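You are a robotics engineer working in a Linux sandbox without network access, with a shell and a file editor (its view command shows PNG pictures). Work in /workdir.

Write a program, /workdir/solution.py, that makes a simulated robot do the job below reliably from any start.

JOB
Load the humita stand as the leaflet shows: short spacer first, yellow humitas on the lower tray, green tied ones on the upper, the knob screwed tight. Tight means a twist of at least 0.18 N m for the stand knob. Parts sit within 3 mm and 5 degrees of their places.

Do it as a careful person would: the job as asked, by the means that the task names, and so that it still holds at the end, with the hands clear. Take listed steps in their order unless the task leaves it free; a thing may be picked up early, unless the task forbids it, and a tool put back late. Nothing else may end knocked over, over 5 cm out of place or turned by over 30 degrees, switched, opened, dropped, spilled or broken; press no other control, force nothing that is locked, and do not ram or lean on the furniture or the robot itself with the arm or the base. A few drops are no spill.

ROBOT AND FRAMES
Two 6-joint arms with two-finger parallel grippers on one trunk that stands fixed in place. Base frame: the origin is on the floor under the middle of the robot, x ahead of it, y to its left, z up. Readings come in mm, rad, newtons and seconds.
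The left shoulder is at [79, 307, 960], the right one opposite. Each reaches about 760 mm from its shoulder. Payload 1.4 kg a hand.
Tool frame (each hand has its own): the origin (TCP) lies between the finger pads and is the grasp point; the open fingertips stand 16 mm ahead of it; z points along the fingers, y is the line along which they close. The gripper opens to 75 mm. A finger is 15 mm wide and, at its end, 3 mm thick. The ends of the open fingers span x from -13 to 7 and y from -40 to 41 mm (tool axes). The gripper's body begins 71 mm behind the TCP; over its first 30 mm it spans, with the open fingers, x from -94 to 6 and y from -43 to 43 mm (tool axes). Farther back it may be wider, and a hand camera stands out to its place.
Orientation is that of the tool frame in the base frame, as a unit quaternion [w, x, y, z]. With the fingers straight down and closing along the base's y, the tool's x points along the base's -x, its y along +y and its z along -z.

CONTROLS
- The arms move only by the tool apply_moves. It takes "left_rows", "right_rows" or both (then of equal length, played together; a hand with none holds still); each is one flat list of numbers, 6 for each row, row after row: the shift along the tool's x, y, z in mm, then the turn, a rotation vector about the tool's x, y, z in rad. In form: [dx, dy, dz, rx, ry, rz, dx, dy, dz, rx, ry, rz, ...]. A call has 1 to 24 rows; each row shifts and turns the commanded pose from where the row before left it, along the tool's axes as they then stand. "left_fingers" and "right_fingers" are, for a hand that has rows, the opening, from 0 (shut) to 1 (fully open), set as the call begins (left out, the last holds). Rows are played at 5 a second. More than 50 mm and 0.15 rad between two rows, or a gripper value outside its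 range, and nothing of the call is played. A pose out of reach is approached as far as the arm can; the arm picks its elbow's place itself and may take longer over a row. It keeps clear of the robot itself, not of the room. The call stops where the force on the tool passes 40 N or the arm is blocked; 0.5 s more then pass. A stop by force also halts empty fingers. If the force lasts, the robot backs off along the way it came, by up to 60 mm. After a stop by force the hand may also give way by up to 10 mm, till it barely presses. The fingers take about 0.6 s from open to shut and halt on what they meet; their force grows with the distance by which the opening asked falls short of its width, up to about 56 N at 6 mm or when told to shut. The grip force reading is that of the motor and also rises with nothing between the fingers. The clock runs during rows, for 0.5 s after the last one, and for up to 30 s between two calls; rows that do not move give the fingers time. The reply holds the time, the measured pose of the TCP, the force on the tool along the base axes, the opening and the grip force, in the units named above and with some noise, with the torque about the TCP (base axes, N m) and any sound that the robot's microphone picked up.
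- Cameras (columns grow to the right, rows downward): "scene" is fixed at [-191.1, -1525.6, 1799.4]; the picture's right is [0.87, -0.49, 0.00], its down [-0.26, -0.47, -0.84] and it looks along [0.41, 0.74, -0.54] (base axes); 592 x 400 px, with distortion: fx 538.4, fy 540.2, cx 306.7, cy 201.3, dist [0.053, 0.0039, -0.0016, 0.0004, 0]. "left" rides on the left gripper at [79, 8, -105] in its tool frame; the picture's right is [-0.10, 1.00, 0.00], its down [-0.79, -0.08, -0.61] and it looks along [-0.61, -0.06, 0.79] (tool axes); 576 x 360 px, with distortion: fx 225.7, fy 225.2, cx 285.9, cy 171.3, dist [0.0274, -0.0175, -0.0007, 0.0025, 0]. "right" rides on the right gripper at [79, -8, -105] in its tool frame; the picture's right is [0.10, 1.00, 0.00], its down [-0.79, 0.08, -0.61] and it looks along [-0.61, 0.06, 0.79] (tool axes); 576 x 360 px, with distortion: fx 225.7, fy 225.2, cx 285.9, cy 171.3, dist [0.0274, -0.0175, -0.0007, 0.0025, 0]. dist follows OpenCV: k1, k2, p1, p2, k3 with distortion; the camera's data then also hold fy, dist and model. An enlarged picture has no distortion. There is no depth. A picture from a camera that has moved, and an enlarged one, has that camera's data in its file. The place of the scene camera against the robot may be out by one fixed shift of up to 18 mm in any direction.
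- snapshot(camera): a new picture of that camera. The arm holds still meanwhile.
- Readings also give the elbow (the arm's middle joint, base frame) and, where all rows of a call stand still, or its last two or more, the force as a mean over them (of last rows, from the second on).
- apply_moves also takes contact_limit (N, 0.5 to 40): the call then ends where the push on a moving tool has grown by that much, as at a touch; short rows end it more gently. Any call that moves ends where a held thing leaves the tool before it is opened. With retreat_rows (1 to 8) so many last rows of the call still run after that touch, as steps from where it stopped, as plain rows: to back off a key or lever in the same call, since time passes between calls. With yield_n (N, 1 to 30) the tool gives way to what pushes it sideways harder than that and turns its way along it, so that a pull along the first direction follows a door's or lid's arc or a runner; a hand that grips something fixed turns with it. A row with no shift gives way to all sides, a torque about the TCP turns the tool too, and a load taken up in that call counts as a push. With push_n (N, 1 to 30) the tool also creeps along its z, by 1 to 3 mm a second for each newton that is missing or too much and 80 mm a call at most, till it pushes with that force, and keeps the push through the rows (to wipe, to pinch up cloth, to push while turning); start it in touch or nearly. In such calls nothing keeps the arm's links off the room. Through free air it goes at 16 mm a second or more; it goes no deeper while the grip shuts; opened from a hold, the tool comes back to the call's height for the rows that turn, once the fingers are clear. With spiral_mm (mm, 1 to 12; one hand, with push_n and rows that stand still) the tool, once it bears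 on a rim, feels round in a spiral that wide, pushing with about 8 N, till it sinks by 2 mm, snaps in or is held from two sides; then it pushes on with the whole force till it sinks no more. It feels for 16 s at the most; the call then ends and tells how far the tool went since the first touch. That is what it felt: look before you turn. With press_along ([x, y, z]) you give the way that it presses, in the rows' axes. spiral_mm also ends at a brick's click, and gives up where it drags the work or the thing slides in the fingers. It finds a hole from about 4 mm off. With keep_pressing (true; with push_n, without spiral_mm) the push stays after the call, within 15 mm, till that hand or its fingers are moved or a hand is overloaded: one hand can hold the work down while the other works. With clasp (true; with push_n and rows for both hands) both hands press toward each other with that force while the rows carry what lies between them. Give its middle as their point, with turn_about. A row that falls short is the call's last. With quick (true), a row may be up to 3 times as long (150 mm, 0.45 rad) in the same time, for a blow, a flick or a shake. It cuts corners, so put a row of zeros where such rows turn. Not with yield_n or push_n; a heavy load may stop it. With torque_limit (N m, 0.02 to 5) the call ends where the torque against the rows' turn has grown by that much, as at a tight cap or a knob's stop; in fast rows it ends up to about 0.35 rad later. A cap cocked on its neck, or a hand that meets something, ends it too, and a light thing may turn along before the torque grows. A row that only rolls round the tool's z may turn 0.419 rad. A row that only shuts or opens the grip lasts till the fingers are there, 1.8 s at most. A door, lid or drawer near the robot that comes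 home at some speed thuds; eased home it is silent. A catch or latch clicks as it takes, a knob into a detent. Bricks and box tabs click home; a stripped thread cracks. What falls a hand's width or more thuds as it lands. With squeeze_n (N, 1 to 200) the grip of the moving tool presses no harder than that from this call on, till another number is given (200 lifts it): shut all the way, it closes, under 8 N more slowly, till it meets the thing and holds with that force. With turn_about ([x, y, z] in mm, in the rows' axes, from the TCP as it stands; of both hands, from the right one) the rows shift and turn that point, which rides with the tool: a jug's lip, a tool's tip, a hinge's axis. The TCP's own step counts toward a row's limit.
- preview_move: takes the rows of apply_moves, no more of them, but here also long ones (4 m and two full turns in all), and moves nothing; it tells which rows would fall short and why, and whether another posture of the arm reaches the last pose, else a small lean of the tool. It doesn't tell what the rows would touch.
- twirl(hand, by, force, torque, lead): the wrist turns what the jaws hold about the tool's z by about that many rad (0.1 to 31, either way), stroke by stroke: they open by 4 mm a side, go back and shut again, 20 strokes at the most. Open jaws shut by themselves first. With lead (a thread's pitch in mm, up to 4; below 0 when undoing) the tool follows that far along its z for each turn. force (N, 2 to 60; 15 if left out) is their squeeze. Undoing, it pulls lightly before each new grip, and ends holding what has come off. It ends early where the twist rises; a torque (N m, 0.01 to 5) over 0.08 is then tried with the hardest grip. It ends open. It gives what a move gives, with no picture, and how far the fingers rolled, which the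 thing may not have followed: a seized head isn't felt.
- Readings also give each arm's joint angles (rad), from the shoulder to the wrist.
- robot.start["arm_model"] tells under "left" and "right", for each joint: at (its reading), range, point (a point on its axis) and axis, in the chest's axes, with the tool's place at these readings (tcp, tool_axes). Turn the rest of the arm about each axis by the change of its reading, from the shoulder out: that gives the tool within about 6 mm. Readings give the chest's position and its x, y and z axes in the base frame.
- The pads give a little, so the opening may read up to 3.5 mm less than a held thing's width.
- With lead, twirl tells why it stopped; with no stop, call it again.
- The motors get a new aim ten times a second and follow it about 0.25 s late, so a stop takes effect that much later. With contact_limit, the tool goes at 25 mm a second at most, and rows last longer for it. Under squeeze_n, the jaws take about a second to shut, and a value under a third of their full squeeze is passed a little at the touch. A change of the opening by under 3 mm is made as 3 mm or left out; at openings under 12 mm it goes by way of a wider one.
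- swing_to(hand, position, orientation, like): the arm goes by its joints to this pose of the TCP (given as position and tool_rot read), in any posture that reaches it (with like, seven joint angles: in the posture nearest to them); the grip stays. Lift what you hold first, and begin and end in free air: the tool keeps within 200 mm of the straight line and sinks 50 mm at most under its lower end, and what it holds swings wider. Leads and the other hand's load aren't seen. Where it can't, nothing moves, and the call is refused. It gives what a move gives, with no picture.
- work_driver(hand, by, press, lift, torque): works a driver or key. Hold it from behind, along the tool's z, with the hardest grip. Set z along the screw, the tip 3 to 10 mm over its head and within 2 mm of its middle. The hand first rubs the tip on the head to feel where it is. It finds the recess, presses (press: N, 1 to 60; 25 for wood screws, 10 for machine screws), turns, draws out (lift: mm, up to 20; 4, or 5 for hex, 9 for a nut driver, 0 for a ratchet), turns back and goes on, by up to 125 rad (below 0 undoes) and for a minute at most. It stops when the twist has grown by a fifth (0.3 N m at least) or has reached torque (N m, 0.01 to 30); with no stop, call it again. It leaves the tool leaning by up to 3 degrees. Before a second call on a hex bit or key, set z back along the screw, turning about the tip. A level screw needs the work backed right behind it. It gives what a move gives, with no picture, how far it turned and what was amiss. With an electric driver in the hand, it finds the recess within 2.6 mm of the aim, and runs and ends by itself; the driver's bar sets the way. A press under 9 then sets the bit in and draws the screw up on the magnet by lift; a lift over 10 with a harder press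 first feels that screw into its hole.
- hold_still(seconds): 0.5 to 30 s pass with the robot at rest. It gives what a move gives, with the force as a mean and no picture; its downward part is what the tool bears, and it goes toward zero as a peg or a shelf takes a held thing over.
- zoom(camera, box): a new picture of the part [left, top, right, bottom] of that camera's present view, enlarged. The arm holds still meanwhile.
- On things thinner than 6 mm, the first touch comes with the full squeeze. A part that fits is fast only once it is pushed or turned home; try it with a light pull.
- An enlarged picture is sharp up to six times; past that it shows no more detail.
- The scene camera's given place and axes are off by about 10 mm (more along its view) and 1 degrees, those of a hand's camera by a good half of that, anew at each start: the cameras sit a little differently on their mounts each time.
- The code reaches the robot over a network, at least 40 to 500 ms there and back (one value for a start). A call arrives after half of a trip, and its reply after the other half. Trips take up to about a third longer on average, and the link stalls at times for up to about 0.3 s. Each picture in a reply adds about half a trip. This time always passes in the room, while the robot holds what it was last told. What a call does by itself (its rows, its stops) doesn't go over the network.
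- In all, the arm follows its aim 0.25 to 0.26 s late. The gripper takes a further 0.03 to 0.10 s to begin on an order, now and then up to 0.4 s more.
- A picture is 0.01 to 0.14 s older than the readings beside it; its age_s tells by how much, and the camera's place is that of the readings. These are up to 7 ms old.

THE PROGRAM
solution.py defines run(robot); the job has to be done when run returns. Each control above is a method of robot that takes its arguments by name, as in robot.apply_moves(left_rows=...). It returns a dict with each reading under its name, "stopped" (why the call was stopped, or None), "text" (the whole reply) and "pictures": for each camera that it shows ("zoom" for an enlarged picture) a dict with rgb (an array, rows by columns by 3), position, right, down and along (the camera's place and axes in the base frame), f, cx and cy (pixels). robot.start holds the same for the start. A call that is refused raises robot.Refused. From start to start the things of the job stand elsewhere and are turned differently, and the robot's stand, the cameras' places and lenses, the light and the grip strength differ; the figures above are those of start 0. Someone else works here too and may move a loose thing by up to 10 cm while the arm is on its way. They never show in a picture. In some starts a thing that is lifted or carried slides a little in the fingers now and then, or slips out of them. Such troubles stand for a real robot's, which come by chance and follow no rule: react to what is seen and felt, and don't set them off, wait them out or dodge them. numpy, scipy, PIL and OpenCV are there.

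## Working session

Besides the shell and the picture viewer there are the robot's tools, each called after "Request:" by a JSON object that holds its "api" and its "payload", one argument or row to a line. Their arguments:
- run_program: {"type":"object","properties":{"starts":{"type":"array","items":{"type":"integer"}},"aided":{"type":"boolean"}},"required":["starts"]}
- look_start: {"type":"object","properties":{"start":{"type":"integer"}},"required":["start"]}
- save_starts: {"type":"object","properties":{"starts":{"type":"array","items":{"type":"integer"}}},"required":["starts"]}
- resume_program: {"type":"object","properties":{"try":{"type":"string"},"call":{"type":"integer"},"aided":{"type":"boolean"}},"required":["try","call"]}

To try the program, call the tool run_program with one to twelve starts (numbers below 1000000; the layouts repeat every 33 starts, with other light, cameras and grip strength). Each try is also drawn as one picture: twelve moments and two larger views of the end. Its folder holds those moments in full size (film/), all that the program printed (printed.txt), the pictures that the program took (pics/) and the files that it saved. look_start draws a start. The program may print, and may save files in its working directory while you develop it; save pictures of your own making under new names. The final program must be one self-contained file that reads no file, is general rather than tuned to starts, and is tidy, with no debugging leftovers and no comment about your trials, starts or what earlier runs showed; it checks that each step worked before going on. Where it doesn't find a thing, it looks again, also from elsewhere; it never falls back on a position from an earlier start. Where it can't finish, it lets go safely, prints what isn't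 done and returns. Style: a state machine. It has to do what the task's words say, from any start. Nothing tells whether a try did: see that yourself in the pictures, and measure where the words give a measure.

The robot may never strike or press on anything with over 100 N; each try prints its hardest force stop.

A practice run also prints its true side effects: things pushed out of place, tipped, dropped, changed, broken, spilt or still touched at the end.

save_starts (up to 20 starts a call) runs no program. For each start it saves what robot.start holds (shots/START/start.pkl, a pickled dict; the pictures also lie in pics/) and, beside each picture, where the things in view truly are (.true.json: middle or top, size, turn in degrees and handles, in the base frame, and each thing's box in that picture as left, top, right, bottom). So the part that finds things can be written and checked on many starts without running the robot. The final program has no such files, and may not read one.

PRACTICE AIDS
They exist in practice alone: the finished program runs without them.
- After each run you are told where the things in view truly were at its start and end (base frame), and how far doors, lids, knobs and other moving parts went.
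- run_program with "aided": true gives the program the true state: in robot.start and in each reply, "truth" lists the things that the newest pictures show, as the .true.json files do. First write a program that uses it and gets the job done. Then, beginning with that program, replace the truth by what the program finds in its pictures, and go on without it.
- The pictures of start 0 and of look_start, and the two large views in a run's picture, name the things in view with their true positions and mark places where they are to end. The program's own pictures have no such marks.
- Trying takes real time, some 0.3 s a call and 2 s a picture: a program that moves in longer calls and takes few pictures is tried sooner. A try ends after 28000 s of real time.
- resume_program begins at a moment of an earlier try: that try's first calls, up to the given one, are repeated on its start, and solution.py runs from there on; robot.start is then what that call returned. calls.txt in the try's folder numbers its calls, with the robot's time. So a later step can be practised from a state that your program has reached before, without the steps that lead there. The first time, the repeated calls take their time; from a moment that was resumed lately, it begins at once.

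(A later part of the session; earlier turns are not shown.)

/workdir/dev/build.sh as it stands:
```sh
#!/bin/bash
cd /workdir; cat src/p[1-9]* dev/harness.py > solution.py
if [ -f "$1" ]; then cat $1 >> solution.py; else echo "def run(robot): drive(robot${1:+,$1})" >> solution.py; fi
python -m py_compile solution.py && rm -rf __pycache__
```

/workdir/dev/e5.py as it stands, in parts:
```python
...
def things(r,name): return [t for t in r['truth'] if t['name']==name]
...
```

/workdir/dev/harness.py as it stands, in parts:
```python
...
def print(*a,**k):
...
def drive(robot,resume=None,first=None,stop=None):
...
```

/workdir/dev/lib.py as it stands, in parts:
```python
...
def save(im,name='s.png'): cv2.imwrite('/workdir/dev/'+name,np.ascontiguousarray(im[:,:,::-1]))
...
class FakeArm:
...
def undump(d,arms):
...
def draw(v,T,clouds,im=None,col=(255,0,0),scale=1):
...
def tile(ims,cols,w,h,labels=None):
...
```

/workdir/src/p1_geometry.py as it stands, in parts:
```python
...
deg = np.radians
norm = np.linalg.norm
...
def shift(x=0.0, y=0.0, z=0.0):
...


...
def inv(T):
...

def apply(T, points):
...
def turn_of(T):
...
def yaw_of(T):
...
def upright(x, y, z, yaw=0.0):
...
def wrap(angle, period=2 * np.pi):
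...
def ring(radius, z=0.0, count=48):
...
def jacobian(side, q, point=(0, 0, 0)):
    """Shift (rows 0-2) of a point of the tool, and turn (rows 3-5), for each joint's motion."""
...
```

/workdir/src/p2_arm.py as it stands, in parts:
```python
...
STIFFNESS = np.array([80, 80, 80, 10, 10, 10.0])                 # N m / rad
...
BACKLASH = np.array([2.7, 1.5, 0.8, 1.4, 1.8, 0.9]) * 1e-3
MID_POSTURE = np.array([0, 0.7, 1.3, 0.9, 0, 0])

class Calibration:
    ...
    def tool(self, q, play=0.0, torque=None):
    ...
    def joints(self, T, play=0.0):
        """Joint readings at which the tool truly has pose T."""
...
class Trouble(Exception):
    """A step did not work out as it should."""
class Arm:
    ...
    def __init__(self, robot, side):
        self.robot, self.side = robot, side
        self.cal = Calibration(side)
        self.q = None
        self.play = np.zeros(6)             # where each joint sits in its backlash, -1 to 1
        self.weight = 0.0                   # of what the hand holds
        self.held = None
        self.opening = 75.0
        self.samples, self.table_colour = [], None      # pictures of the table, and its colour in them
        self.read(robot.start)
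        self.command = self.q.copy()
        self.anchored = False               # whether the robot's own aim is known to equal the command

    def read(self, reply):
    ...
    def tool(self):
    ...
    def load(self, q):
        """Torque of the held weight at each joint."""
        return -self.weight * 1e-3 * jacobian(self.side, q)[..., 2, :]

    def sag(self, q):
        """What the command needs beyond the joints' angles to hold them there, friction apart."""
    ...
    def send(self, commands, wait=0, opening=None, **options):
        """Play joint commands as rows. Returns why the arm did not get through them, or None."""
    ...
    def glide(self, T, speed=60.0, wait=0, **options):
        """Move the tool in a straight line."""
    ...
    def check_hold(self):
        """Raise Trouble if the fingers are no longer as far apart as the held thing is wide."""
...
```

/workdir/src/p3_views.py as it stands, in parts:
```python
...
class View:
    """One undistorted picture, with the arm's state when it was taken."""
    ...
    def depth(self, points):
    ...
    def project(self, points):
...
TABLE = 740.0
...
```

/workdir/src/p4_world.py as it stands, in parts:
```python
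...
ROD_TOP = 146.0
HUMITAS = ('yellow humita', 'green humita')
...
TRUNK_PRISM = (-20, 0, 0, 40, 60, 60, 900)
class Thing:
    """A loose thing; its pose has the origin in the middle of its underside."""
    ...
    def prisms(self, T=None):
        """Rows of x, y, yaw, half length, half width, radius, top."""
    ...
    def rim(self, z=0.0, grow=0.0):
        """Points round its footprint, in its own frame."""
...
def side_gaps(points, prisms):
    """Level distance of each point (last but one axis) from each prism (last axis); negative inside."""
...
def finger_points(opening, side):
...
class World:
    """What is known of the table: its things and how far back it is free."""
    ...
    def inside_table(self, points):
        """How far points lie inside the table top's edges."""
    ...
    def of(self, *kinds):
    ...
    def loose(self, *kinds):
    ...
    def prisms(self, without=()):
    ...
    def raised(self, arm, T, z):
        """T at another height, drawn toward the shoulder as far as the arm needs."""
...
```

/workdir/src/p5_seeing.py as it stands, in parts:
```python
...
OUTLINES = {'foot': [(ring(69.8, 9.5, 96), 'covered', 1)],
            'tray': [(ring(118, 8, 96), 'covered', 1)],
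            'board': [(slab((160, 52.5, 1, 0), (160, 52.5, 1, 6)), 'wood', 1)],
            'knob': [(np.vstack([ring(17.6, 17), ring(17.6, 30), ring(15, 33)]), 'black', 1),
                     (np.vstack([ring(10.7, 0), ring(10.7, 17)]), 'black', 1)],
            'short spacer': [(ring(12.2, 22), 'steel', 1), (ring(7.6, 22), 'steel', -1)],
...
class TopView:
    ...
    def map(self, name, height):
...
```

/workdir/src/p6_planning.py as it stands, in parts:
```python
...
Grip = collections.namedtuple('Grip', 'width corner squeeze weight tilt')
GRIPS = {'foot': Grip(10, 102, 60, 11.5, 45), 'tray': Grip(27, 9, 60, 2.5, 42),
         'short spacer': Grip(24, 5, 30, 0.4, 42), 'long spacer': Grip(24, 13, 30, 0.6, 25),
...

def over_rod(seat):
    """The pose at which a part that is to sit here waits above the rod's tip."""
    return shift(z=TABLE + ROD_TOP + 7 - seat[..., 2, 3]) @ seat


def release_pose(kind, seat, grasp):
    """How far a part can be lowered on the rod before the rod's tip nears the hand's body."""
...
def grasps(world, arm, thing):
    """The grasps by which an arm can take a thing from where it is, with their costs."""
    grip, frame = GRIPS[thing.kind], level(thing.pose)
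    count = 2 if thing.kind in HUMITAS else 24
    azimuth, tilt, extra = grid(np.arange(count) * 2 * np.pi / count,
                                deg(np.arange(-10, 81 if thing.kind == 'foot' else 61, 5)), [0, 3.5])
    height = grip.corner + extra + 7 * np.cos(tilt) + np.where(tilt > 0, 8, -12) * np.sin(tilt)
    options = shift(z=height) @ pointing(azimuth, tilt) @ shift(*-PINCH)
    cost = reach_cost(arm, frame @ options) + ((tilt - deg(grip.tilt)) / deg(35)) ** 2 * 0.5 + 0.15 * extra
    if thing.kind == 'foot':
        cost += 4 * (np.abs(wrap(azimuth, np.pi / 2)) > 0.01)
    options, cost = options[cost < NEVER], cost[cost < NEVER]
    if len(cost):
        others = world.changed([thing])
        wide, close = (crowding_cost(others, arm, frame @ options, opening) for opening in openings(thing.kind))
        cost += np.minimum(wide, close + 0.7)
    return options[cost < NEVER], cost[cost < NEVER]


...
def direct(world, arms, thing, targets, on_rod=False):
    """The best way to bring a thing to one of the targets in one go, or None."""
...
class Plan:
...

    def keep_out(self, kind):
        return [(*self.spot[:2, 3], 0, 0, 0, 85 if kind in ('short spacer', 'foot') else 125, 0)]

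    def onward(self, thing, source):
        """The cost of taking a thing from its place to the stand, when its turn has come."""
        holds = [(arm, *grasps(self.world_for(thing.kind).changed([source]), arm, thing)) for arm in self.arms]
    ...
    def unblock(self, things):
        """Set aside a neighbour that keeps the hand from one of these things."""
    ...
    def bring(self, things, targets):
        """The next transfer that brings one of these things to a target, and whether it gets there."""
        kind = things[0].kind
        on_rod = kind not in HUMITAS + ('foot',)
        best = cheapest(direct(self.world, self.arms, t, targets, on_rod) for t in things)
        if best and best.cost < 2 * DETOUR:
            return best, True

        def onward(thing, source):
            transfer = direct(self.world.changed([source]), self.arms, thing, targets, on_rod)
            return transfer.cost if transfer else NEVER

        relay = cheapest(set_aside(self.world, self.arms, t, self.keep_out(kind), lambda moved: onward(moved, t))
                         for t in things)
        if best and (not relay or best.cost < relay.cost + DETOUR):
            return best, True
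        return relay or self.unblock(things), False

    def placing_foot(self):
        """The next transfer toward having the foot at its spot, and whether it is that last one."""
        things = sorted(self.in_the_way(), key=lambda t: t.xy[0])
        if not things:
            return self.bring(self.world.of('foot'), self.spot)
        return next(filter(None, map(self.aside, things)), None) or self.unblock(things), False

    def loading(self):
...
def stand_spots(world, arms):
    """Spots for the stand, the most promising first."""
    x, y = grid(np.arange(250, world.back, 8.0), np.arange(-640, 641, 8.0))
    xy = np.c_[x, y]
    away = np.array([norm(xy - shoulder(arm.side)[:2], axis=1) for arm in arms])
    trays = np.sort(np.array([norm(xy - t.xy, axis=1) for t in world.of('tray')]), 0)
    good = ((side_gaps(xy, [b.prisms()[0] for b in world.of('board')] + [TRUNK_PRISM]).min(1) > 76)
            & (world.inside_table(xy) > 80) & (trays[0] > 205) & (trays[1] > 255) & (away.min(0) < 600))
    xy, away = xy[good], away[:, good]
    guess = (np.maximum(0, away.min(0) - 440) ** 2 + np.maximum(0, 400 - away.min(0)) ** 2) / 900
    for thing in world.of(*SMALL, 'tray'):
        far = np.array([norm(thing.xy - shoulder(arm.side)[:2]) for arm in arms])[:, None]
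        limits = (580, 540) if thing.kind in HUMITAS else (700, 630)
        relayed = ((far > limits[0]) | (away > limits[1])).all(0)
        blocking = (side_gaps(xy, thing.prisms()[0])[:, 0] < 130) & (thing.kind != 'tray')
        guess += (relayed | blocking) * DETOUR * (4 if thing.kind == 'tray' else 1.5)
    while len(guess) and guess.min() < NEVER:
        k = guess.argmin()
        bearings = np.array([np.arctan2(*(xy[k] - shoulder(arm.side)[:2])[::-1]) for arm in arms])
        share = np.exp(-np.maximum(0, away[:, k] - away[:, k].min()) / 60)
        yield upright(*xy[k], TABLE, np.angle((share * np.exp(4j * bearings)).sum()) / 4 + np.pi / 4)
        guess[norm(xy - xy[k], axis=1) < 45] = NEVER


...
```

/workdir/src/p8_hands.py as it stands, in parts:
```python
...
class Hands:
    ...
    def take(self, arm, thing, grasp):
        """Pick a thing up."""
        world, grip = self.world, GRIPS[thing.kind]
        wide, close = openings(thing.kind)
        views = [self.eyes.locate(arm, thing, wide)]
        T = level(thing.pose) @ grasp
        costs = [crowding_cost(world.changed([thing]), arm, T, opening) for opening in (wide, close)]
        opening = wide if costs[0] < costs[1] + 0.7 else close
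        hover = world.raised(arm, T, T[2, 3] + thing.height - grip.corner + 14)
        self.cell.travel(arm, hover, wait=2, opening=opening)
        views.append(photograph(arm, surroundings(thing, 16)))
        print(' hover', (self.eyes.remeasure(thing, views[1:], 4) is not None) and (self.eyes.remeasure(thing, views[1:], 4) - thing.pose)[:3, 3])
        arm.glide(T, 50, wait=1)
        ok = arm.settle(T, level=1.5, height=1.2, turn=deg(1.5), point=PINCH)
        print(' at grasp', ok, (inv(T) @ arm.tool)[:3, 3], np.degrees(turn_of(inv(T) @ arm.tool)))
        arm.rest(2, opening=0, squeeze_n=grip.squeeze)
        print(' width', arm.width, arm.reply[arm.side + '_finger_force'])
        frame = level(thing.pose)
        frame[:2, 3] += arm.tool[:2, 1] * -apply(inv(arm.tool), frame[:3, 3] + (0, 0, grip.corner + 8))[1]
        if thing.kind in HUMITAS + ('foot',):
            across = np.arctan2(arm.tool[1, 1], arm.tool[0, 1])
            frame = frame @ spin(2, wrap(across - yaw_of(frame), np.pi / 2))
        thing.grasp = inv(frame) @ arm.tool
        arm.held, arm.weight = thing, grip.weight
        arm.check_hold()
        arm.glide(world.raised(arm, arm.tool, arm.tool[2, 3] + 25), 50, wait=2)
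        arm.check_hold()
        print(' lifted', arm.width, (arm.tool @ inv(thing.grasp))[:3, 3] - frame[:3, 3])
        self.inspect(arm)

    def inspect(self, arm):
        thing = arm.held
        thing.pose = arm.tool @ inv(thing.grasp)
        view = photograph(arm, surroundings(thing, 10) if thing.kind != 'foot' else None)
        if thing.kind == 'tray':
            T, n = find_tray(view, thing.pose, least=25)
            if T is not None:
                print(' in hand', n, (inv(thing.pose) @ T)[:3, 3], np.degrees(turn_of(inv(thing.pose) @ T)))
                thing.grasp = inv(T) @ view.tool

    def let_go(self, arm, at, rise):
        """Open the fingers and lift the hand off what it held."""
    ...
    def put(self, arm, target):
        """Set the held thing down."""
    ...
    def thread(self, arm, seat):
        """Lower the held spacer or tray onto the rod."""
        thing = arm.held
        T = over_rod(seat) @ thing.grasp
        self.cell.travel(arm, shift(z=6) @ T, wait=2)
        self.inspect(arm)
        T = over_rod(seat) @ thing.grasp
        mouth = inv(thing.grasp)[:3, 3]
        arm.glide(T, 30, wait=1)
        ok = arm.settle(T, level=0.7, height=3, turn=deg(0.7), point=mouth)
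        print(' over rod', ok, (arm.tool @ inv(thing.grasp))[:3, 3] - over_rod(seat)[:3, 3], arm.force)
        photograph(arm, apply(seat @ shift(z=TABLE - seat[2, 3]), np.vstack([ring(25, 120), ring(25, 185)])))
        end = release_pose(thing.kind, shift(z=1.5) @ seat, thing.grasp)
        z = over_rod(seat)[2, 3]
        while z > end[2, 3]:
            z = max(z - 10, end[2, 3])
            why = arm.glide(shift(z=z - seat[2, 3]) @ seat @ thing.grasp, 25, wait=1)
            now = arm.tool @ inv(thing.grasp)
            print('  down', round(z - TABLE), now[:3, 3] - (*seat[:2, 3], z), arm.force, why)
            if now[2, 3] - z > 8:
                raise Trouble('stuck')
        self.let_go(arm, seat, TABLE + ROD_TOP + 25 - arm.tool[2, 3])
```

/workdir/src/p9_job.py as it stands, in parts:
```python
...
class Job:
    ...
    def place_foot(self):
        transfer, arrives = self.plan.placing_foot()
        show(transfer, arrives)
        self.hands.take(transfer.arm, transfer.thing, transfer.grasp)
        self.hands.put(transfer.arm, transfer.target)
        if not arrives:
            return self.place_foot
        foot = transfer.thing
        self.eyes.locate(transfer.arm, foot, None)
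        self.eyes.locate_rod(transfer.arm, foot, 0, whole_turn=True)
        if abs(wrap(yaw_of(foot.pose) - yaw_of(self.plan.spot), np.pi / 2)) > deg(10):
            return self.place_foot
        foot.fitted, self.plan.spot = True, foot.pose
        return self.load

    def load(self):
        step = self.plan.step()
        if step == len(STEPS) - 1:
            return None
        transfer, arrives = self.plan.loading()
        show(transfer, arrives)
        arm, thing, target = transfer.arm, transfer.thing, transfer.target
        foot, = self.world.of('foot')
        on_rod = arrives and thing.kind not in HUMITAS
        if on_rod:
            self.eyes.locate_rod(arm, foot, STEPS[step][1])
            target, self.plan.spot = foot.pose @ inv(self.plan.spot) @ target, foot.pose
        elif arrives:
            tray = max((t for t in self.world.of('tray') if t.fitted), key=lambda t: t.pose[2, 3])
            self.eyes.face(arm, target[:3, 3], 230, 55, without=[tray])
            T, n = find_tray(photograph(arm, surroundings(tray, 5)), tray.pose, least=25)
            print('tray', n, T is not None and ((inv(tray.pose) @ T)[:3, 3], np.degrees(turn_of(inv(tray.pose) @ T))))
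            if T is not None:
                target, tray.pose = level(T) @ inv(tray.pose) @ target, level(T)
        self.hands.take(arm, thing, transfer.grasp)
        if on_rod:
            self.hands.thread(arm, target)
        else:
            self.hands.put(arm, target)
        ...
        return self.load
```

Request:
{"api": "resume_program", "payload": {
  "try": "016_start22",
  "call": 117,
  "aided": true
}}

```text
start 22: the program ran to its end; ended at 230 s after 7 calls; force stops 0; side effects: steam foot is still touched; picture: runs/017_start22/film.png
truly, at the start (base frame, mm): steamer stand foot middle [548.0, -72.0, 813.0], turned 150.0 degrees; short spacer middle [254.0, -23.0, 751.0], turned 80.0 degrees; steamer tray middle [527.0, 245.0, 755.0], turned -94.0 degrees; cheese humita middle [295.0, 71.0, 758.0], turned -159.0 degrees; cheese humita middle [312.0, 156.0, 758.0], turned -4.0 degrees; cheese humita middle [266.0, 251.0, 758.0], turned -79.0 degrees; cheese humita middle [353.0, 452.0, 752.0], turned 68.0 degrees; long spacer middle [416.0, 0.0, 758.0], turned 42.0 degrees; steamer tray middle [536.0, -333.0, 755.0], turned -89.0 degrees; sweet humita middle [346.0, -123.0, 758.0], turned -64.0 degrees; sweet humita middle [349.0, -256.0, 758.0], turned -160.0 degrees; sweet humita middle [304.0, -515.0, 752.0], turned 12.0 degrees; sweet humita middle [286.0, -374.0, 758.0], turned 73.0 degrees; stand knob middle [431.0, 75.0, 756.0], turned -166.0 degrees; cheese humita board middle [312.0, 195.0, 743.0], turned -90.0 degrees; sweet humita board middle [333.0, -270.0, 743.0], turned -91.0 degrees
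truly, at the end (base frame, mm): steamer stand foot middle [544.0, -73.0, 813.0], turned 179.0 degrees; short spacer middle [254.0, -23.0, 751.0], turned 80.0 degrees; steamer tray middle [527.0, 245.0, 755.0], turned -94.0 degrees; cheese humita middle [295.0, 71.0, 758.0], turned -159.0 degrees; cheese humita middle [312.0, 156.0, 758.0], turned -4.0 degrees; cheese humita middle [266.0, 251.0, 758.0], turned -79.0 degrees; cheese humita middle [353.0, 452.0, 752.0], turned 68.0 degrees; long spacer middle [416.0, 0.0, 758.0], turned 42.0 degrees; steamer tray middle [536.0, -333.0, 755.0], turned -89.0 degrees; sweet humita middle [346.0, -123.0, 758.0], turned -64.0 degrees; sweet humita middle [349.0, -256.0, 758.0], turned -160.0 degrees; sweet humita middle [304.0, -515.0, 752.0], turned 12.0 degrees; sweet humita middle [286.0, -374.0, 758.0], turned 73.0 degrees; stand knob middle [431.0, 75.0, 756.0], turned -166.0 degrees; leaflet middle [823.0, -78.0, 873.0], turned -79.0 degrees; sweet humita board middle [333.0, -270.0, 743.0], turned -91.0 degrees
```

```bash
cd /workdir; cat $(ls -d runs/* | tail -1)/log.txt
```

```text
(3, 0) err mm 28 rad 0.076 dq [  0.4 -23.3 -16.6 -35.2  -9.2  -1.1] moved [0.1 0.2 0.4] F [-6.   7.7 -4.5] None
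(6, 0) err mm 53 rad 0.148 dq [ -0.1 -42.9 -29.6 -75.  -21.    2. ] moved [0.2 0.2 2. ] F [-8.9 10.  -9.1] None
(8, 0) err mm 70 rad 0.196 dq [ -1.4 -56.7 -37.8 -99.8 -29.6   1.2] moved [0.4 0.  2.9] F [ -7.9   8.3 -10.1] None
(9.5, 0) err mm 83 rad 0.231 dq [  -1.6  -67.1  -44.  -117.5  -36.3    0.8] moved [ 0.6 -0.2  3.6] F [ -6.2   6.7 -11. ] None
(10.5, 0) err mm 91 rad 0.251 dq [  -1.6  -74.1  -46.9 -126.1  -42.6   -1.6] moved [ 1.2 -0.8  4.7] F [ -5.9   6.4 -11.6] None
   [114 apply_moves] {'stopped': 'stopped in row 2 (left hand): the arm was blocked; the commanded pose is now the measured one'}
(11.5, 0) err mm 104 rad 0.287 dq [  -0.6  -88.   -49.4 -143.9  -54.4   -1.8] moved [ 0.4 -1.1  3.1] F [ 0.7 -1.1 -2.8] stopped in row 2 (left hand): the arm was blocked; the commanded pose is now the measured one
#### end call 114 t=230
```

```bash
cd /workdir; cat >> dev/lib.py <<'E'
def views(run):
    run=sorted(glob.glob(f'/workdir/runs/{run}*'))[0]; out=[]
    for d in pickle.load(open(run+'/views.pkl','rb')):
        a=FakeArm(d['side'],d['cal']); a.table_colour=d['colour']
        d['rgb']=cv2.imdecode(np.frombuffer(d['jpg'],'u1'),1)
        v=undump(d,{d['side']:a}); v.n=d['n']; v.who=d['who']; v.held=d['held']; v.truth=d['truth']
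        v.world=World()
        for k,T,f in d['things']:
            t=Thing(k,T); t.fitted=f; v.world.things.append(t)
        out.append(v)
    return out
FULL={k:[c for c,_,_ in p] for k,p in OUTLINES.items()}
for k,h in (('short spacer',22),('long spacer',36)): FULL[k]=FULL[k]+[np.vstack([ring(12,0),ring(12,h)])]
FULL['foot']=FULL['foot']+[np.vstack([ring(4,130),ring(4,144),ring(3,146)])]
FULL['tray']=FULL['tray']+[np.vstack([ring(13.5,3),ring(13.5,30)])]
def overlay(v,scale=1):
    im=cv2.resize(v.rgb,None,fx=scale,fy=scale,interpolation=cv2.INTER_CUBIC)
    held=v.held and v.tool@inv(v.held[1])
    for t in v.world.things:
        if t.kind!='board' and v.depth(apply(t.pose,t.rim())).min()>20 and not (v.held and t.kind==v.held[0] and norm(t.xy-held[:2,3])<15): draw(v,t.pose,FULL[t.kind],im,(255,0,0),scale)
    if v.held and v.held[0]!='foot': draw(v,held,FULL[v.held[0]],im,(0,255,255),scale)
    for s in(1,-1):
        for p in (v.project(apply(v.tool,finger_points(v.width,s)[:5]))+.5)*scale-.5: cv2.circle(im,(int(p[0]),int(p[1])),2,(255,255,0),-1)
    return im
E
cat > dev/v.py <<'E'
exec(open('/workdir/dev/lib.py').read())
V=[v for v in views(sys.argv[1]) if any(int(a.split('-')[0])<=v.n<=int(a.split('-')[-1]) or a in v.who for a in sys.argv[3:] if a[0].isdigit()) or any(a in v.who[:1] for a in sys.argv[3:])]
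cols=int(sys.argv[2]); w=min(576,1440//cols)
save(tile([overlay(v) for v in V],cols,w,w*5//8,[f'{v.n} {v.side[0]} '+'<'.join(v.who[:2]) for v in V]))
E
python dev/v.py 016_start12 3 140-170
```

```text
Traceback (most recent call last):
  File "/workdir/dev/v.py", line 4, in <module>
    save(tile([overlay(v) for v in V],cols,w,w*5//8,[f'{v.n} {v.side[0]} '+'<'.join(v.who[:2]) for v in V]))
                                                              ^^^^^^
AttributeError: 'View' object has no attribute 'side'. Did you mean: 'size'?
```

View /workdir/dev/s.png

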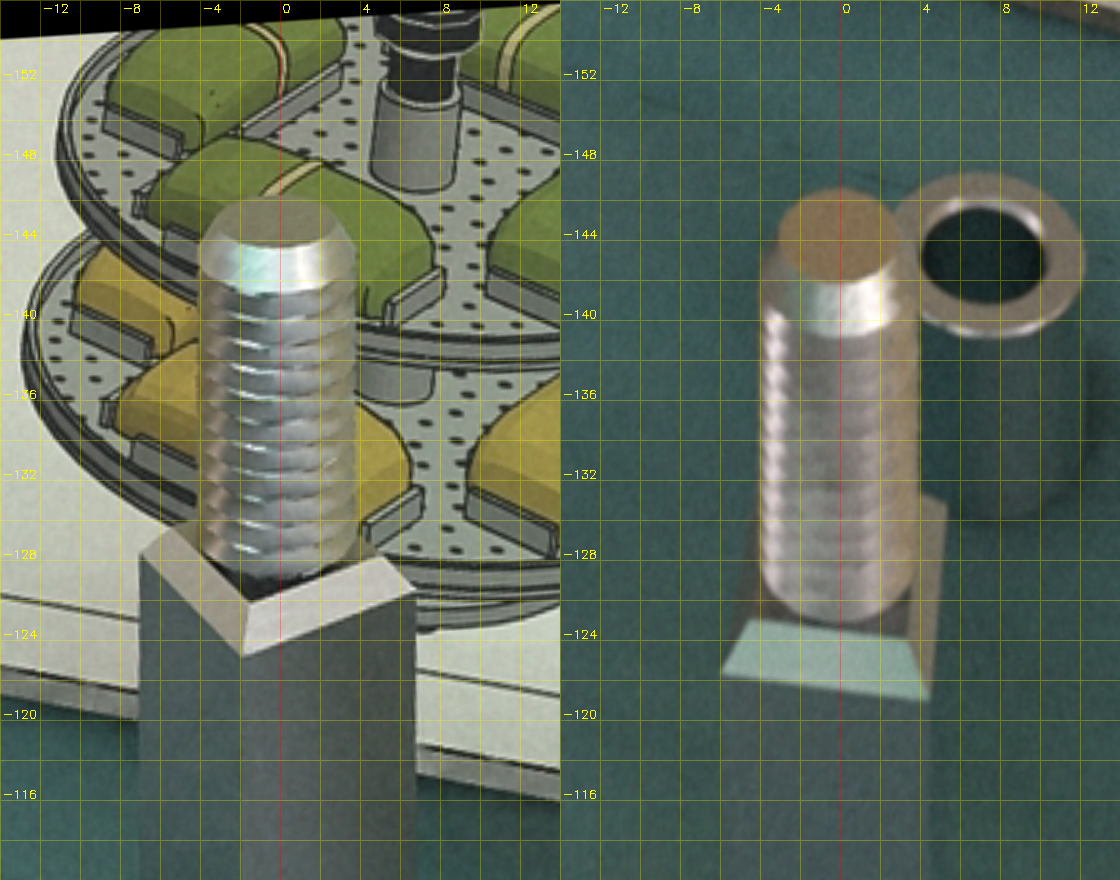

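```bash
cd /workdir; sed -i 's/v.side\[0\]/v.arm.side[0]/' dev/v.py; python dev/v.py 016_start12 3 140-170
```

```text
(no output)
```

View /workdir/dev/s.png

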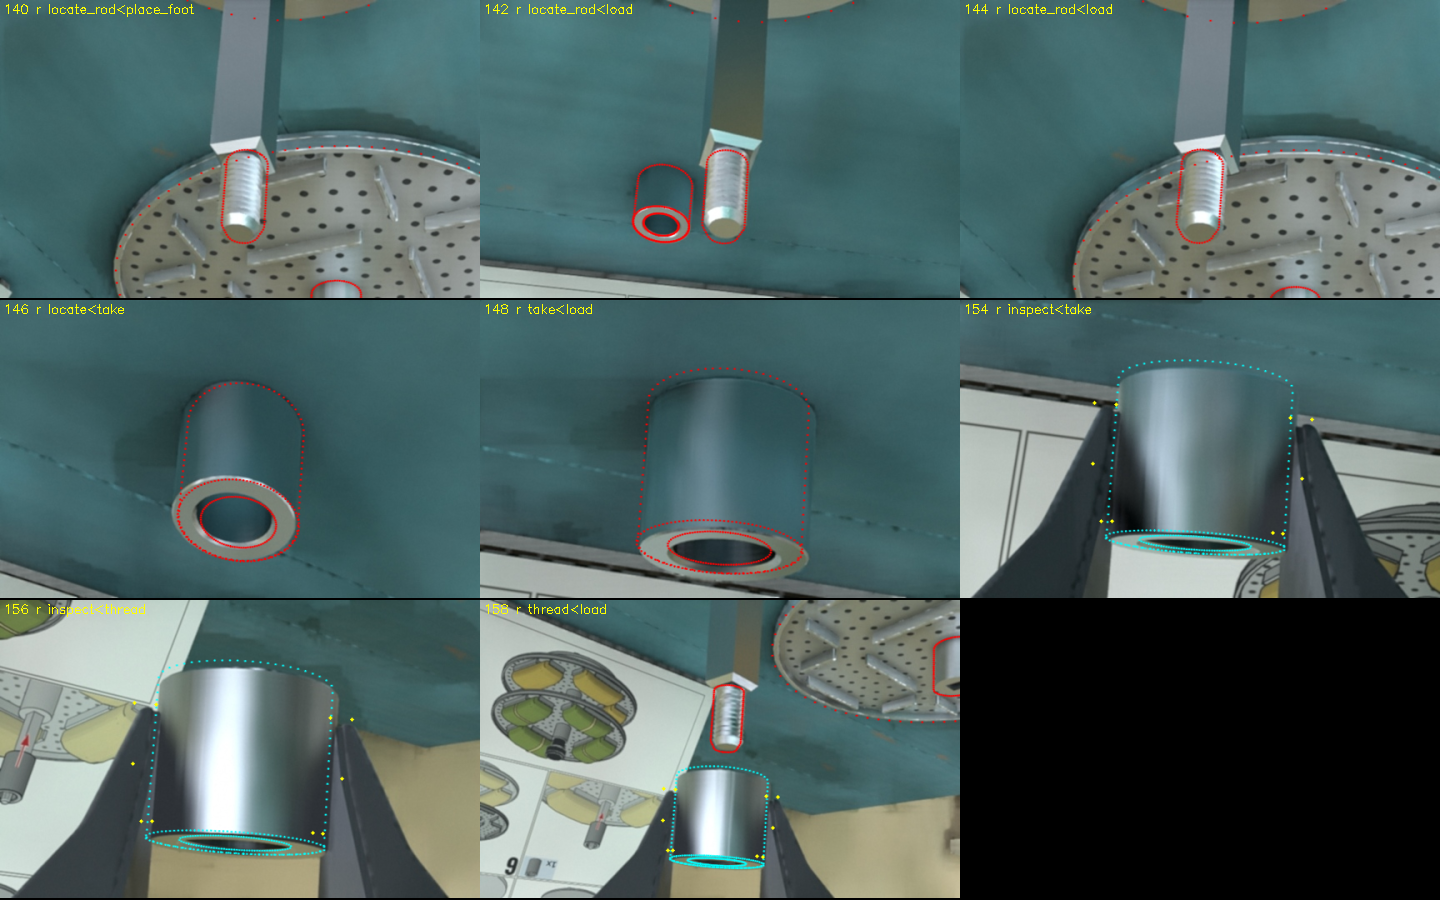

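```bash
cd /workdir; python - <<'E'
s=open('src/p2_arm.py').read()
s=s.replace("""        self.weight = 0.0                   # of what the hand holds
""","""        self.weight = 0.0                   # of what the hand holds
        self.push = np.zeros(3)             # the force that the hand is to exert besides
""")
s=s.replace('''        """Torque of the held weight at each joint."""
        return -self.weight * 1e-3 * jacobian(self.side, q)[..., 2, :]
''','''        """Torque at each joint from the push, and from as much of the held weight as the arm can bear."""
        J = jacobian(self.side, q)[..., :3, :] * 1e-3
        give = norm(J @ (J[..., 2, :] / STIFFNESS)[..., None], axis=-2) * 1e3
        return -np.minimum(self.weight, MOST_SAG / give) * J[..., 2, :] - self.push @ J
''')
s=s.replace("MID_POSTURE =","MOST_SAG = 62.0                                                  # a greater lead of the command counts as a blocked arm\nMID_POSTURE =")
open('src/p2_arm.py','w').write(s)

s=open('src/p6_planning.py').read()
s=s.replace("'foot': Grip(10, 102, 60, 11.5, 45)","'foot': Grip(10, 96, 60, 9.5, 40)")
s=s.replace("81 if thing.kind == 'foot'","71 if thing.kind == 'foot'")
s=s.replace("""    if thing.kind == 'foot':
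        cost += 4 * (np.abs(wrap(azimuth, np.pi / 2)) > 0.01)
""","""    if thing.kind == 'foot':
        cost += 0.8 * np.abs(wrap(azimuth, np.pi / 2))
""")
s=s.replace("""    def keep_out(self, kind):
        return [(*self.spot[:2, 3], 0, 0, 0, 85 if kind in ('short spacer', 'foot') else 125, 0)]
""","""    def keep_out(self, kind):
        \"\"\"Where such a thing may not lie: at the stand's spot, and on the foot's way there.\"\"\"
        return [(*self.spot[:2, 3], 0, 0, 0, 85 if kind == 'short spacer' else 125, 0)] + [
            lane(foot.xy, self.spot[:2, 3], 80) for foot in self.world.loose('foot')]
""")
s=s.replace("""def over_rod(seat):""","""def lane(a, b, radius):
    \"\"\"The prism that a disc sweeps on its way between two places.\"\"\"
    return (*(a + b) / 2, np.arctan2(*(b - a)[::-1]), norm(b - a) / 2, 0, radius, 0)


def over_rod(seat):""")
s=s.replace("""        on_rod = kind not in HUMITAS + ('foot',)
""","""        on_rod = kind not in HUMITAS
""")
s=s.replace("""        if not things:
            return self.bring(self.world.of('foot'), self.spot)
        return next(filter(None, map(self.aside, things)), None) or self.unblock(things), False
""","""        if things:
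            return next(filter(None, map(self.aside, things)), None) or self.unblock(things), False
        foot, = self.world.of('foot')
        transfer = direct(self.world, self.arms, foot, self.spot)
        return (transfer, True) if transfer else (self.unblock([foot]), False)
""")
s=s.replace("""    trays = np.sort(np.array([norm(xy - t.xy, axis=1) for t in world.of('tray')]), 0)
    good = ((side_gaps(xy, [b.prisms()[0] for b in world.of('board')] + [TRUNK_PRISM]).min(1) > 76)
            & (world.inside_table(xy) > 80) & (trays[0] > 205) & (trays[1] > 255) & (away.min(0) < 600))
    xy, away = xy[good], away[:, good]
""","""    trays = np.sort(np.array([norm(xy - t.xy, axis=1) for t in world.of('tray')]), 0)
    good = (world.inside_table(xy) > 80) & (trays[0] > 205) & (trays[1] > 255) & (away.min(0) < 600)
    xy, away = xy[good], away[:, good]
    ways = np.linspace(xy, world.of('foot')[0].xy, 12, endpoint=False)
    good = side_gaps(ways, [t.prisms()[0] for t in world.of('board', 'tray')]).min((0, 2)) > 78
    xy, away, ways = xy[good], away[:, good], ways[:, good]
""")
s=s.replace("""        blocking = (side_gaps(xy, thing.prisms()[0])[:, 0] < 130) & (thing.kind != 'tray')
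""","""        apart = side_gaps(ways, thing.prisms()[0])[..., 0]
        blocking = ((apart[0] < 130) | (apart.min(0) < 85)) & (thing.kind != 'tray')
""")
open('src/p6_planning.py','w').write(s)

s=open('src/p8_hands.py').read()
a=s.index("        arm.glide(world.raised(arm, arm.tool, arm.tool[2, 3] + 25)"); b=s.index("    def inspect(")
s=s[:a]+'''
    def lift(self, arm):
        arm.glide(self.world.raised(arm, arm.tool, arm.tool[2, 3] + 25), 50, wait=2)
        arm.check_hold()
        self.inspect(arm)

    def slide(self, arm, target):
        """Slide the held foot over the table, bearing most of its weight."""
        foot = arm.held
        arm.glide(arm.tool, wait=2)
        for attempt in range(4):
            now = arm.tool @ inv(foot.grasp)
            way = (target - now)[:3, 3] * (1, 1, 0)
            print(' slide', way, now[2, 3], np.degrees(turn_of(inv(target) @ now)), arm.width, arm.force)
            if norm(way) < 3 and abs(wrap(yaw_of(target) - yaw_of(now))) < deg(5):
                break
            arm.push = way / norm(way) * (0.6 + 0.5 * attempt)
            arm.glide(target @ foot.grasp, 45, wait=1)
            arm.check_hold()
        arm.weight, arm.push = 0.0, np.zeros(3)
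        arm.glide(arm.tool, wait=2)
        at = arm.tool @ inv(foot.grasp)
        self.let_go(arm, upright(*at[:2, 3], TABLE, yaw_of(at)), 65)

'''+s[b:]
a=s.index("        end = release_pose(thing.kind"); 
s=s[:a]+'''        self.lower(arm, seat, release_pose(thing.kind, shift(z=1.5) @ seat, thing.grasp)[2, 3])
        self.let_go(arm, seat, TABLE + ROD_TOP + 25 - arm.tool[2, 3])

    def lower(self, arm, seat, end):
        thing = arm.held

        def at(z):
            return shift(z=z - seat[2, 3]) @ seat @ thing.grasp

        def height():
            now = arm.tool @ inv(thing.grasp)
            print('  down', round(z - TABLE), now[:3, 3] - (*seat[:2, 3], z), np.degrees(turn_of(now @ inv(seat))), arm.force)
            return now[2, 3]

        for z in np.maximum([TABLE + 134, TABLE + 118, TABLE + 95, TABLE + 70, 0], end):
            arm.glide(at(z), 25, wait=1)
            for force in (1.5, 2.5, 3.5):
                if height() < z + 5:
                    break
                self.wiggle(arm, at(z), force, force)
            else:
                if height() > z + 5:
                    raise Trouble('stuck')
            if z == end:
                break

    def wiggle(self, arm, T, down, sideways):
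        """Press down, and to and fro across the rod."""
        q, commands = arm.cal.joints(T), []
        for a in deg([0, 180, 60, 240, 120, 300]):
            arm.push = np.array([sideways * np.cos(a), sideways * np.sin(a), -down])
            commands += [q + arm.sag(q)] * 2
        arm.push = np.zeros(3)
        arm.send(commands + [q + arm.sag(q)], 1)
'''
open('src/p8_hands.py','w').write(s)

s=open('src/p9_job.py').read()
s=s.replace("""        self.hands.put(transfer.arm, transfer.target)
        if not arrives:
            return self.place_foot
""","""        if not arrives:
            self.hands.lift(transfer.arm)
            self.hands.put(transfer.arm, transfer.target)
            return self.place_foot
        self.hands.slide(transfer.arm, transfer.target)
""")
s=s.replace("""        self.hands.take(arm, thing, transfer.grasp)
""","""        self.hands.take(arm, thing, transfer.grasp)
        self.hands.lift(arm)
""")
open('src/p9_job.py','w').write(s)
E
cat > dev/x.py <<'E'
def first(job):
    for a in job.arms: a.push=np.zeros(3)
    return job.choose_spot
def run(robot): drive(robot,'016_start22/ck_0107.pkl',first)
E
dev/build.sh dev/x.py
cat > dev/pl.sh <<'E'
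export OMP_NUM_THREADS=1 OPENBLAS_NUM_THREADS=1; cd /workdir; (timeout 550 python dev/plan.py $1 $(seq 0 16) > dev/pl1.txt 2>&1 &  timeout 550 python dev/plan.py $1 $(seq 17 32) > dev/pl2.txt 2>&1; wait); cat dev/pl1.txt dev/pl2.txt | python -c "
import sys,re
best={}
for l in sys.stdin:
    m=re.match(r'(.*?s) (.*)',l[l.index(' n '):]) if ' n ' in l else None
    if not m: print(l.rstrip()); continue
    big=[w for w in m.group(2).split() if ':' in w and float(w.split(':')[1])>1.5]
    c=float(l.split('cost ')[1].split()[0]); k=int(l.split()[0])
    if k not in best or c<best[k][0]: best[k]=(c,l[:l.index(' n ')]+m.group(1)+' '+' '.join(big)+(l[l.index('!'):].strip() if '!' in l else ''))
for k in range(33): print(best.get(k,(0,'%d none'%k))[1])
"
E
bash dev/pl.sh 3
```

```text
0 [ 466. -152.] r 432 cost 67 n 20 8.0s 
1 [466. -80.] r 462 cost 54 n 17 5.2s 
2 [514. 104.] r 495 cost 49 n 15 4.2s 
3 [522. -72.] r 515 cost 52 n 16 4.9s 
4 [546. -64.] r 540 cost 994 n 17 3.9s !no way to move the knob
5 [458. -64.] r 463 cost 59 n 18 7.5s 
6 [402.  -8.] r 450 cost 54 n 17 3.8s 
7 [450.  16.] r 482 cost 67 n 20 6.2s 
8 [ 594. -272.] r 535 cost 66 n 19 3.5s 
9 [ 466. -152.] r 432 cost 55 n 17 7.3s 
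10 [442.  56.] r 453 cost 50 n 16 5.1s 
11 [434. -40.] r 455 cost 51 n 16 3.3s 
12 [482. -32.] r 500 cost 44 n 14 1.0s 
13 [ 506. -136.] r 475 cost 997 n 11 2.8s trR55:2.5!no way to move the long spacer
14 [ 522. -120.] r 496 cost 46 n 14 1.2s 
15 [450.  24.] r 478 cost 61 n 19 8.6s 
16 [362. -80.] r 374 cost 54 n 17 4.6s 
17 [554. -88.] r 538 cost 52 n 15 1.6s grR50:3.1
18 [522. -64.] r 519 cost 55 n 16 4.7s yeR40:1.8
19 [ 458. -152.] r 425 cost 60 n 18 6.8s 
20 [530.  88.] r 516 cost 58 n 17 5.8s 
21 [ 482. -104.] r 465 cost 50 n 16 5.2s 
22 [ 514. -128.] r 485 cost 45 n 14 1.3s 
23 [458. -24.] r 484 cost 55 n 17 4.2s 
24 [ 570. -104.] r 546 cost 66 n 18 3.5s loL55:2.0
25 [402. -56.] r 420 cost 60 n 19 9.2s 
26 [ 594. -240.] r 537 cost 60 n 18 3.5s 
27 [ 482. -160.] r 445 cost 50 n 16 1.9s 
28 [458. -16.] r 489 cost 59 n 18 9.4s 
29 [410. 104.] r 401 cost 55 n 17 4.7s 
30 [546. -96.] r 527 cost 61 n 18 7.4s 
31 [522. 104.] r 502 cost 49 n 14 0.6s loR55:3.7
32 [410.  -8.] r 456 cost 46 n 15 3.6s 
```

Request:
{"api": "resume_program", "payload": {
  "try": "016_start22",
  "call": 107,
  "aided": true
}}

```text
start 22: the program ran to its end; ended at 384 s after 99 calls; force stops 0; side effects: none; picture: runs/018_start22/film.png
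truly, at the start (base frame, mm): steamer stand foot middle [548.0, -72.0, 813.0], turned 150.0 degrees; short spacer middle [254.0, -23.0, 751.0], turned 80.0 degrees; steamer tray middle [527.0, 245.0, 755.0], turned -94.0 degrees; cheese humita middle [295.0, 71.0, 758.0], turned -159.0 degrees; cheese humita middle [312.0, 156.0, 758.0], turned -4.0 degrees; cheese humita middle [266.0, 251.0, 758.0], turned -79.0 degrees; cheese humita middle [353.0, 452.0, 752.0], turned 68.0 degrees; long spacer middle [416.0, 0.0, 758.0], turned 42.0 degrees; steamer tray middle [536.0, -333.0, 755.0], turned -89.0 degrees; sweet humita middle [346.0, -123.0, 758.0], turned -64.0 degrees; sweet humita middle [349.0, -256.0, 758.0], turned -160.0 degrees; sweet humita middle [304.0, -515.0, 752.0], turned 12.0 degrees; sweet humita middle [286.0, -374.0, 758.0], turned 73.0 degrees; stand knob middle [431.0, 75.0, 756.0], turned -166.0 degrees; cheese humita board middle [312.0, 195.0, 743.0], turned -90.0 degrees; sweet humita board middle [333.0, -270.0, 743.0], turned -91.0 degrees
truly, at the end (base frame, mm): steamer stand foot middle [508.0, -122.0, 813.0], turned 158.0 degrees; short spacer middle [508.0, -123.0, 765.0], turned 39.0 degrees; steamer tray middle [508.0, -123.0, 791.0], turned -111.0 degrees; cheese humita middle [295.0, 71.0, 758.0], turned -159.0 degrees; cheese humita middle [312.0, 156.0, 758.0], turned -4.0 degrees; cheese humita middle [266.0, 251.0, 758.0], turned -79.0 degrees; cheese humita middle [353.0, 452.0, 752.0], turned 68.0 degrees; long spacer middle [416.0, 0.0, 758.0], turned 42.0 degrees; steamer tray middle [536.0, -333.0, 755.0], turned -89.0 degrees; sweet humita middle [346.0, -123.0, 758.0], turned -64.0 degrees; sweet humita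 middle [349.0, -256.0, 758.0], turned -160.0 degrees; sweet humita middle [304.0, -515.0, 752.0], turned 12.0 degrees; sweet humita middle [286.0, -374.0, 758.0], turned 73.0 degrees; stand knob middle [431.0, 75.0, 756.0], turned -166.0 degrees; cheese humita board middle [312.0, 195.0, 743.0], turned -90.0 degrees; sweet humita board middle [333.0, -270.0, 743.0], turned -91.0 degrees
```

```bash
cd /workdir; cat $(ls -d runs/* | tail -1)/log.txt
```

```text
#### call 107 t=0 choose_spot
#### call 107 t=0 place_foot
== foot left tilt 45 cost 0.1 from [543.4 -69.1 739.8] to [ 506. -120.  740.] yaw -21
 hover False
 at grasp True [-0.9  0.1 -0.5] [ 0.  -0.   0.1]
 width 13.20 56.10
 slide [-40.  -50.4  -0. ] 740.51 [-0.   0.  21.5] 13.20 [-8.4  9.2  0. ]
 slide [-7.6  1.8 -0. ] 744.66 [-0.2 -1.3  0.5] 9.80 [ 6.9 -6.5 -7. ]
 slide [-4.7  3.3 -0. ] 743.12 [-0.4 -1.   0.1] 9.80 [ 1.8 -1.3 -2.6]
 slide [-4.8  3.5 -0. ] 743.13 [-0.4 -1.   0.1] 9.80 [ 3.8 -2.5 -3. ]
 released None []
rod [ 1.1 -0.7  0.1] -0.33 67.95
#### call 132 t=238 load
== short spacer right tilt 40 cost 0.0 from [249.  -22.5 739.3] to [ 505.3 -121.7  750. ] yaw -37
rod [-2.   1.9  0.3] -0.41 76.07
 hover [-0.6 -0.7 -0. ]
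 at grasp True [-1.6 -0.4 -0.1] [0.  0.2 0.1]
 width 24.10 28.70
 over rod True [-0.   0.3 -1.2] [ 4.4  1.4 -1.6]
  down 134 [-0.4 -1.3 -1.5] [-0.   0.1 -0. ] [-0.4  0.8  1.7]
  down 118 [ 0.2 -1.3 -0.2] [ 0.   0.  -0.1] [ 1.7 -0.3  2.5]
  down 95 [-0.9 -0.3 -1.5] [-0.2  0.4  0.1] [-0.4 -0.9  2.1]
  down 70 [-0.3  0.2 -0.3] [-0.1  0.2  0.1] [ 0.2 -0.6  3.1]
  down 50 [-0.1  0.3  1. ] [-0.1  0.1  0.1] [ 0.5 -0.6  2.2]
 released None []
#### call 159 t=293 load
== tray left tilt 45 cost 0.0 from [519.9 248.2 740.4] to [ 503.2 -119.8  772. ] yaw -22
rod [ 1.7 -1.5 -0. ] 0.88 69.10
 hover [-0.9  0.8  0. ]
 at grasp True [-1.2  0.4  0.2] [ 0.2 -0.1  0.1]
 width 26.40 56.50
 in hand 108 [-0.7 -0.1  0.1] [-0.1 -0.3 -0.2]
 in hand 118 [-0.3 -0.2 -0.1] [-0. -0.  0.]
 over rod False [ 0.3  0.5 -5. ] [ 6.2 -6.6 -3.1]
  down 134 [-1.2  1.8 -3.7] [0.8 0.5 0.1] [ 1.9 -0.9 -0.7]
  down 118 [-0.5  1.6 -6.3] [0.8 0.5 0.1] [-0.8  0.3 -1.5]
  down 95 [-0.1  1.9 -5. ] [0.8 0.6 0.2] [ 1.  -0.2 -1.2]
  down 70 [-1.   0.8 -5.3] [0.5 0.3 0. ] [ 2.1 -1.3 -0.8]
  down 41 [-0.4  1.  -2.4] [0.4 0.3 0.1] [0.2 0.7 0.5]
 released None []
#### call 191 t=355 load
== yellow humita right tilt 30 cost 0.3 from [288.1  71.4 746. ] to [ 574.4 -148.3  775.3] yaw 69
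tray 106 (array([-1.7,  0.7,  4.4]), array([-0.1,  0. , -0.1]))
 hover [-2.3  0.4  0.4]
   [199 apply_moves] {'right hand out of reach, approached as far as the arm can': "row 1 (row 1: the arm would meet the robot's body; short by 19.0 mm and 0.035 rad)"}
   [200 apply_moves] {'right hand out of reach, approached as far as the arm can': "row 1 (row 1: the arm would meet the robot's body; short by 43.0 mm and 0.017 rad)"}
   [201 apply_moves] {'right hand out of reach, approached as far as the arm can': "row 1 (row 1: the arm would meet the robot's body; short by 45.0 mm and 0.017 rad)"}
   [202 apply_moves] {'right hand out of reach, approached as far as the arm can': "row 1 (row 1: the arm would meet the robot's body; short by 43.0 mm and 0.017 rad)"}
   [203 apply_moves] {'right hand out of reach, approached as far as the arm can': "row 1 (row 1: the arm would meet the robot's body; short by 21.0 mm and 0.017 rad)"}
   [204 apply_moves] {'right hand out of reach, approached as far as the arm can': "row 1 (row 1: the arm would meet the robot's body; short by 22.0 mm and 0.017 rad)"}
   [205 apply_moves] {'right hand out of reach, approached as far as the arm can': "row 1 (row 1: the arm would meet the robot's body; short by 24.0 mm and 0.017 rad)"}
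 at grasp False [-15.4  -1.1 -28.6] [-0.2  0.3 -0.2]
 width 0.10 0.10
Traceback (most recent call last):
  File "solution.py", line 1903, in drive
    state=job.advance(state) if hasattr(job,'advance') else state()
                                                            ~~~~~^^
  File "solution.py", line 1820, in load
    self.hands.take(arm, thing, transfer.grasp)
    ~~~~~~~~~~~~~~~^^^^^^^^^^^^^^^^^^^^^^^^^^^^
  File "solution.py", line 1642, in take
    arm.check_hold()
    ~~~~~~~~~~~~~~^^
  File "solution.py", line 383, in check_hold
    raise Trouble('the %s is not in the hand' % self.held.kind)
<run_path>.Trouble: the yellow humita is not in the hand

#### end call 206 t=384
```

```bash
cd /workdir; ls runs/018_start22/film; cat > dev/a20.py <<'E'
exec(open('/workdir/dev/lib.py').read())
sys.path.insert(0,'/workdir/dev'); import geo
ims=[]
for s in (22,5):
    S=View(geo.load(s)['pictures']['scene']); 
    ims.append(cv2.resize(S.rgb,None,fx=1.2,fy=1.2))
V=[v for v in views('018') if v.n>159]
save(np.vstack([np.hstack(ims)[:,:1420],tile([overlay(v) for v in V[:9]],3,480,300,[f'{v.n} '+v.who[0] for v in V[:9]])[:,:1420]]))
E
python dev/a20.py
```

```text
00_0s.png
01_20s.png
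02_39s.png
03_67s.png
04_92s.png
05_115s.png
06_149s.png
07_199s.png
08_234s.png
09_277s.png
10_329s.png
11_384s.png
```

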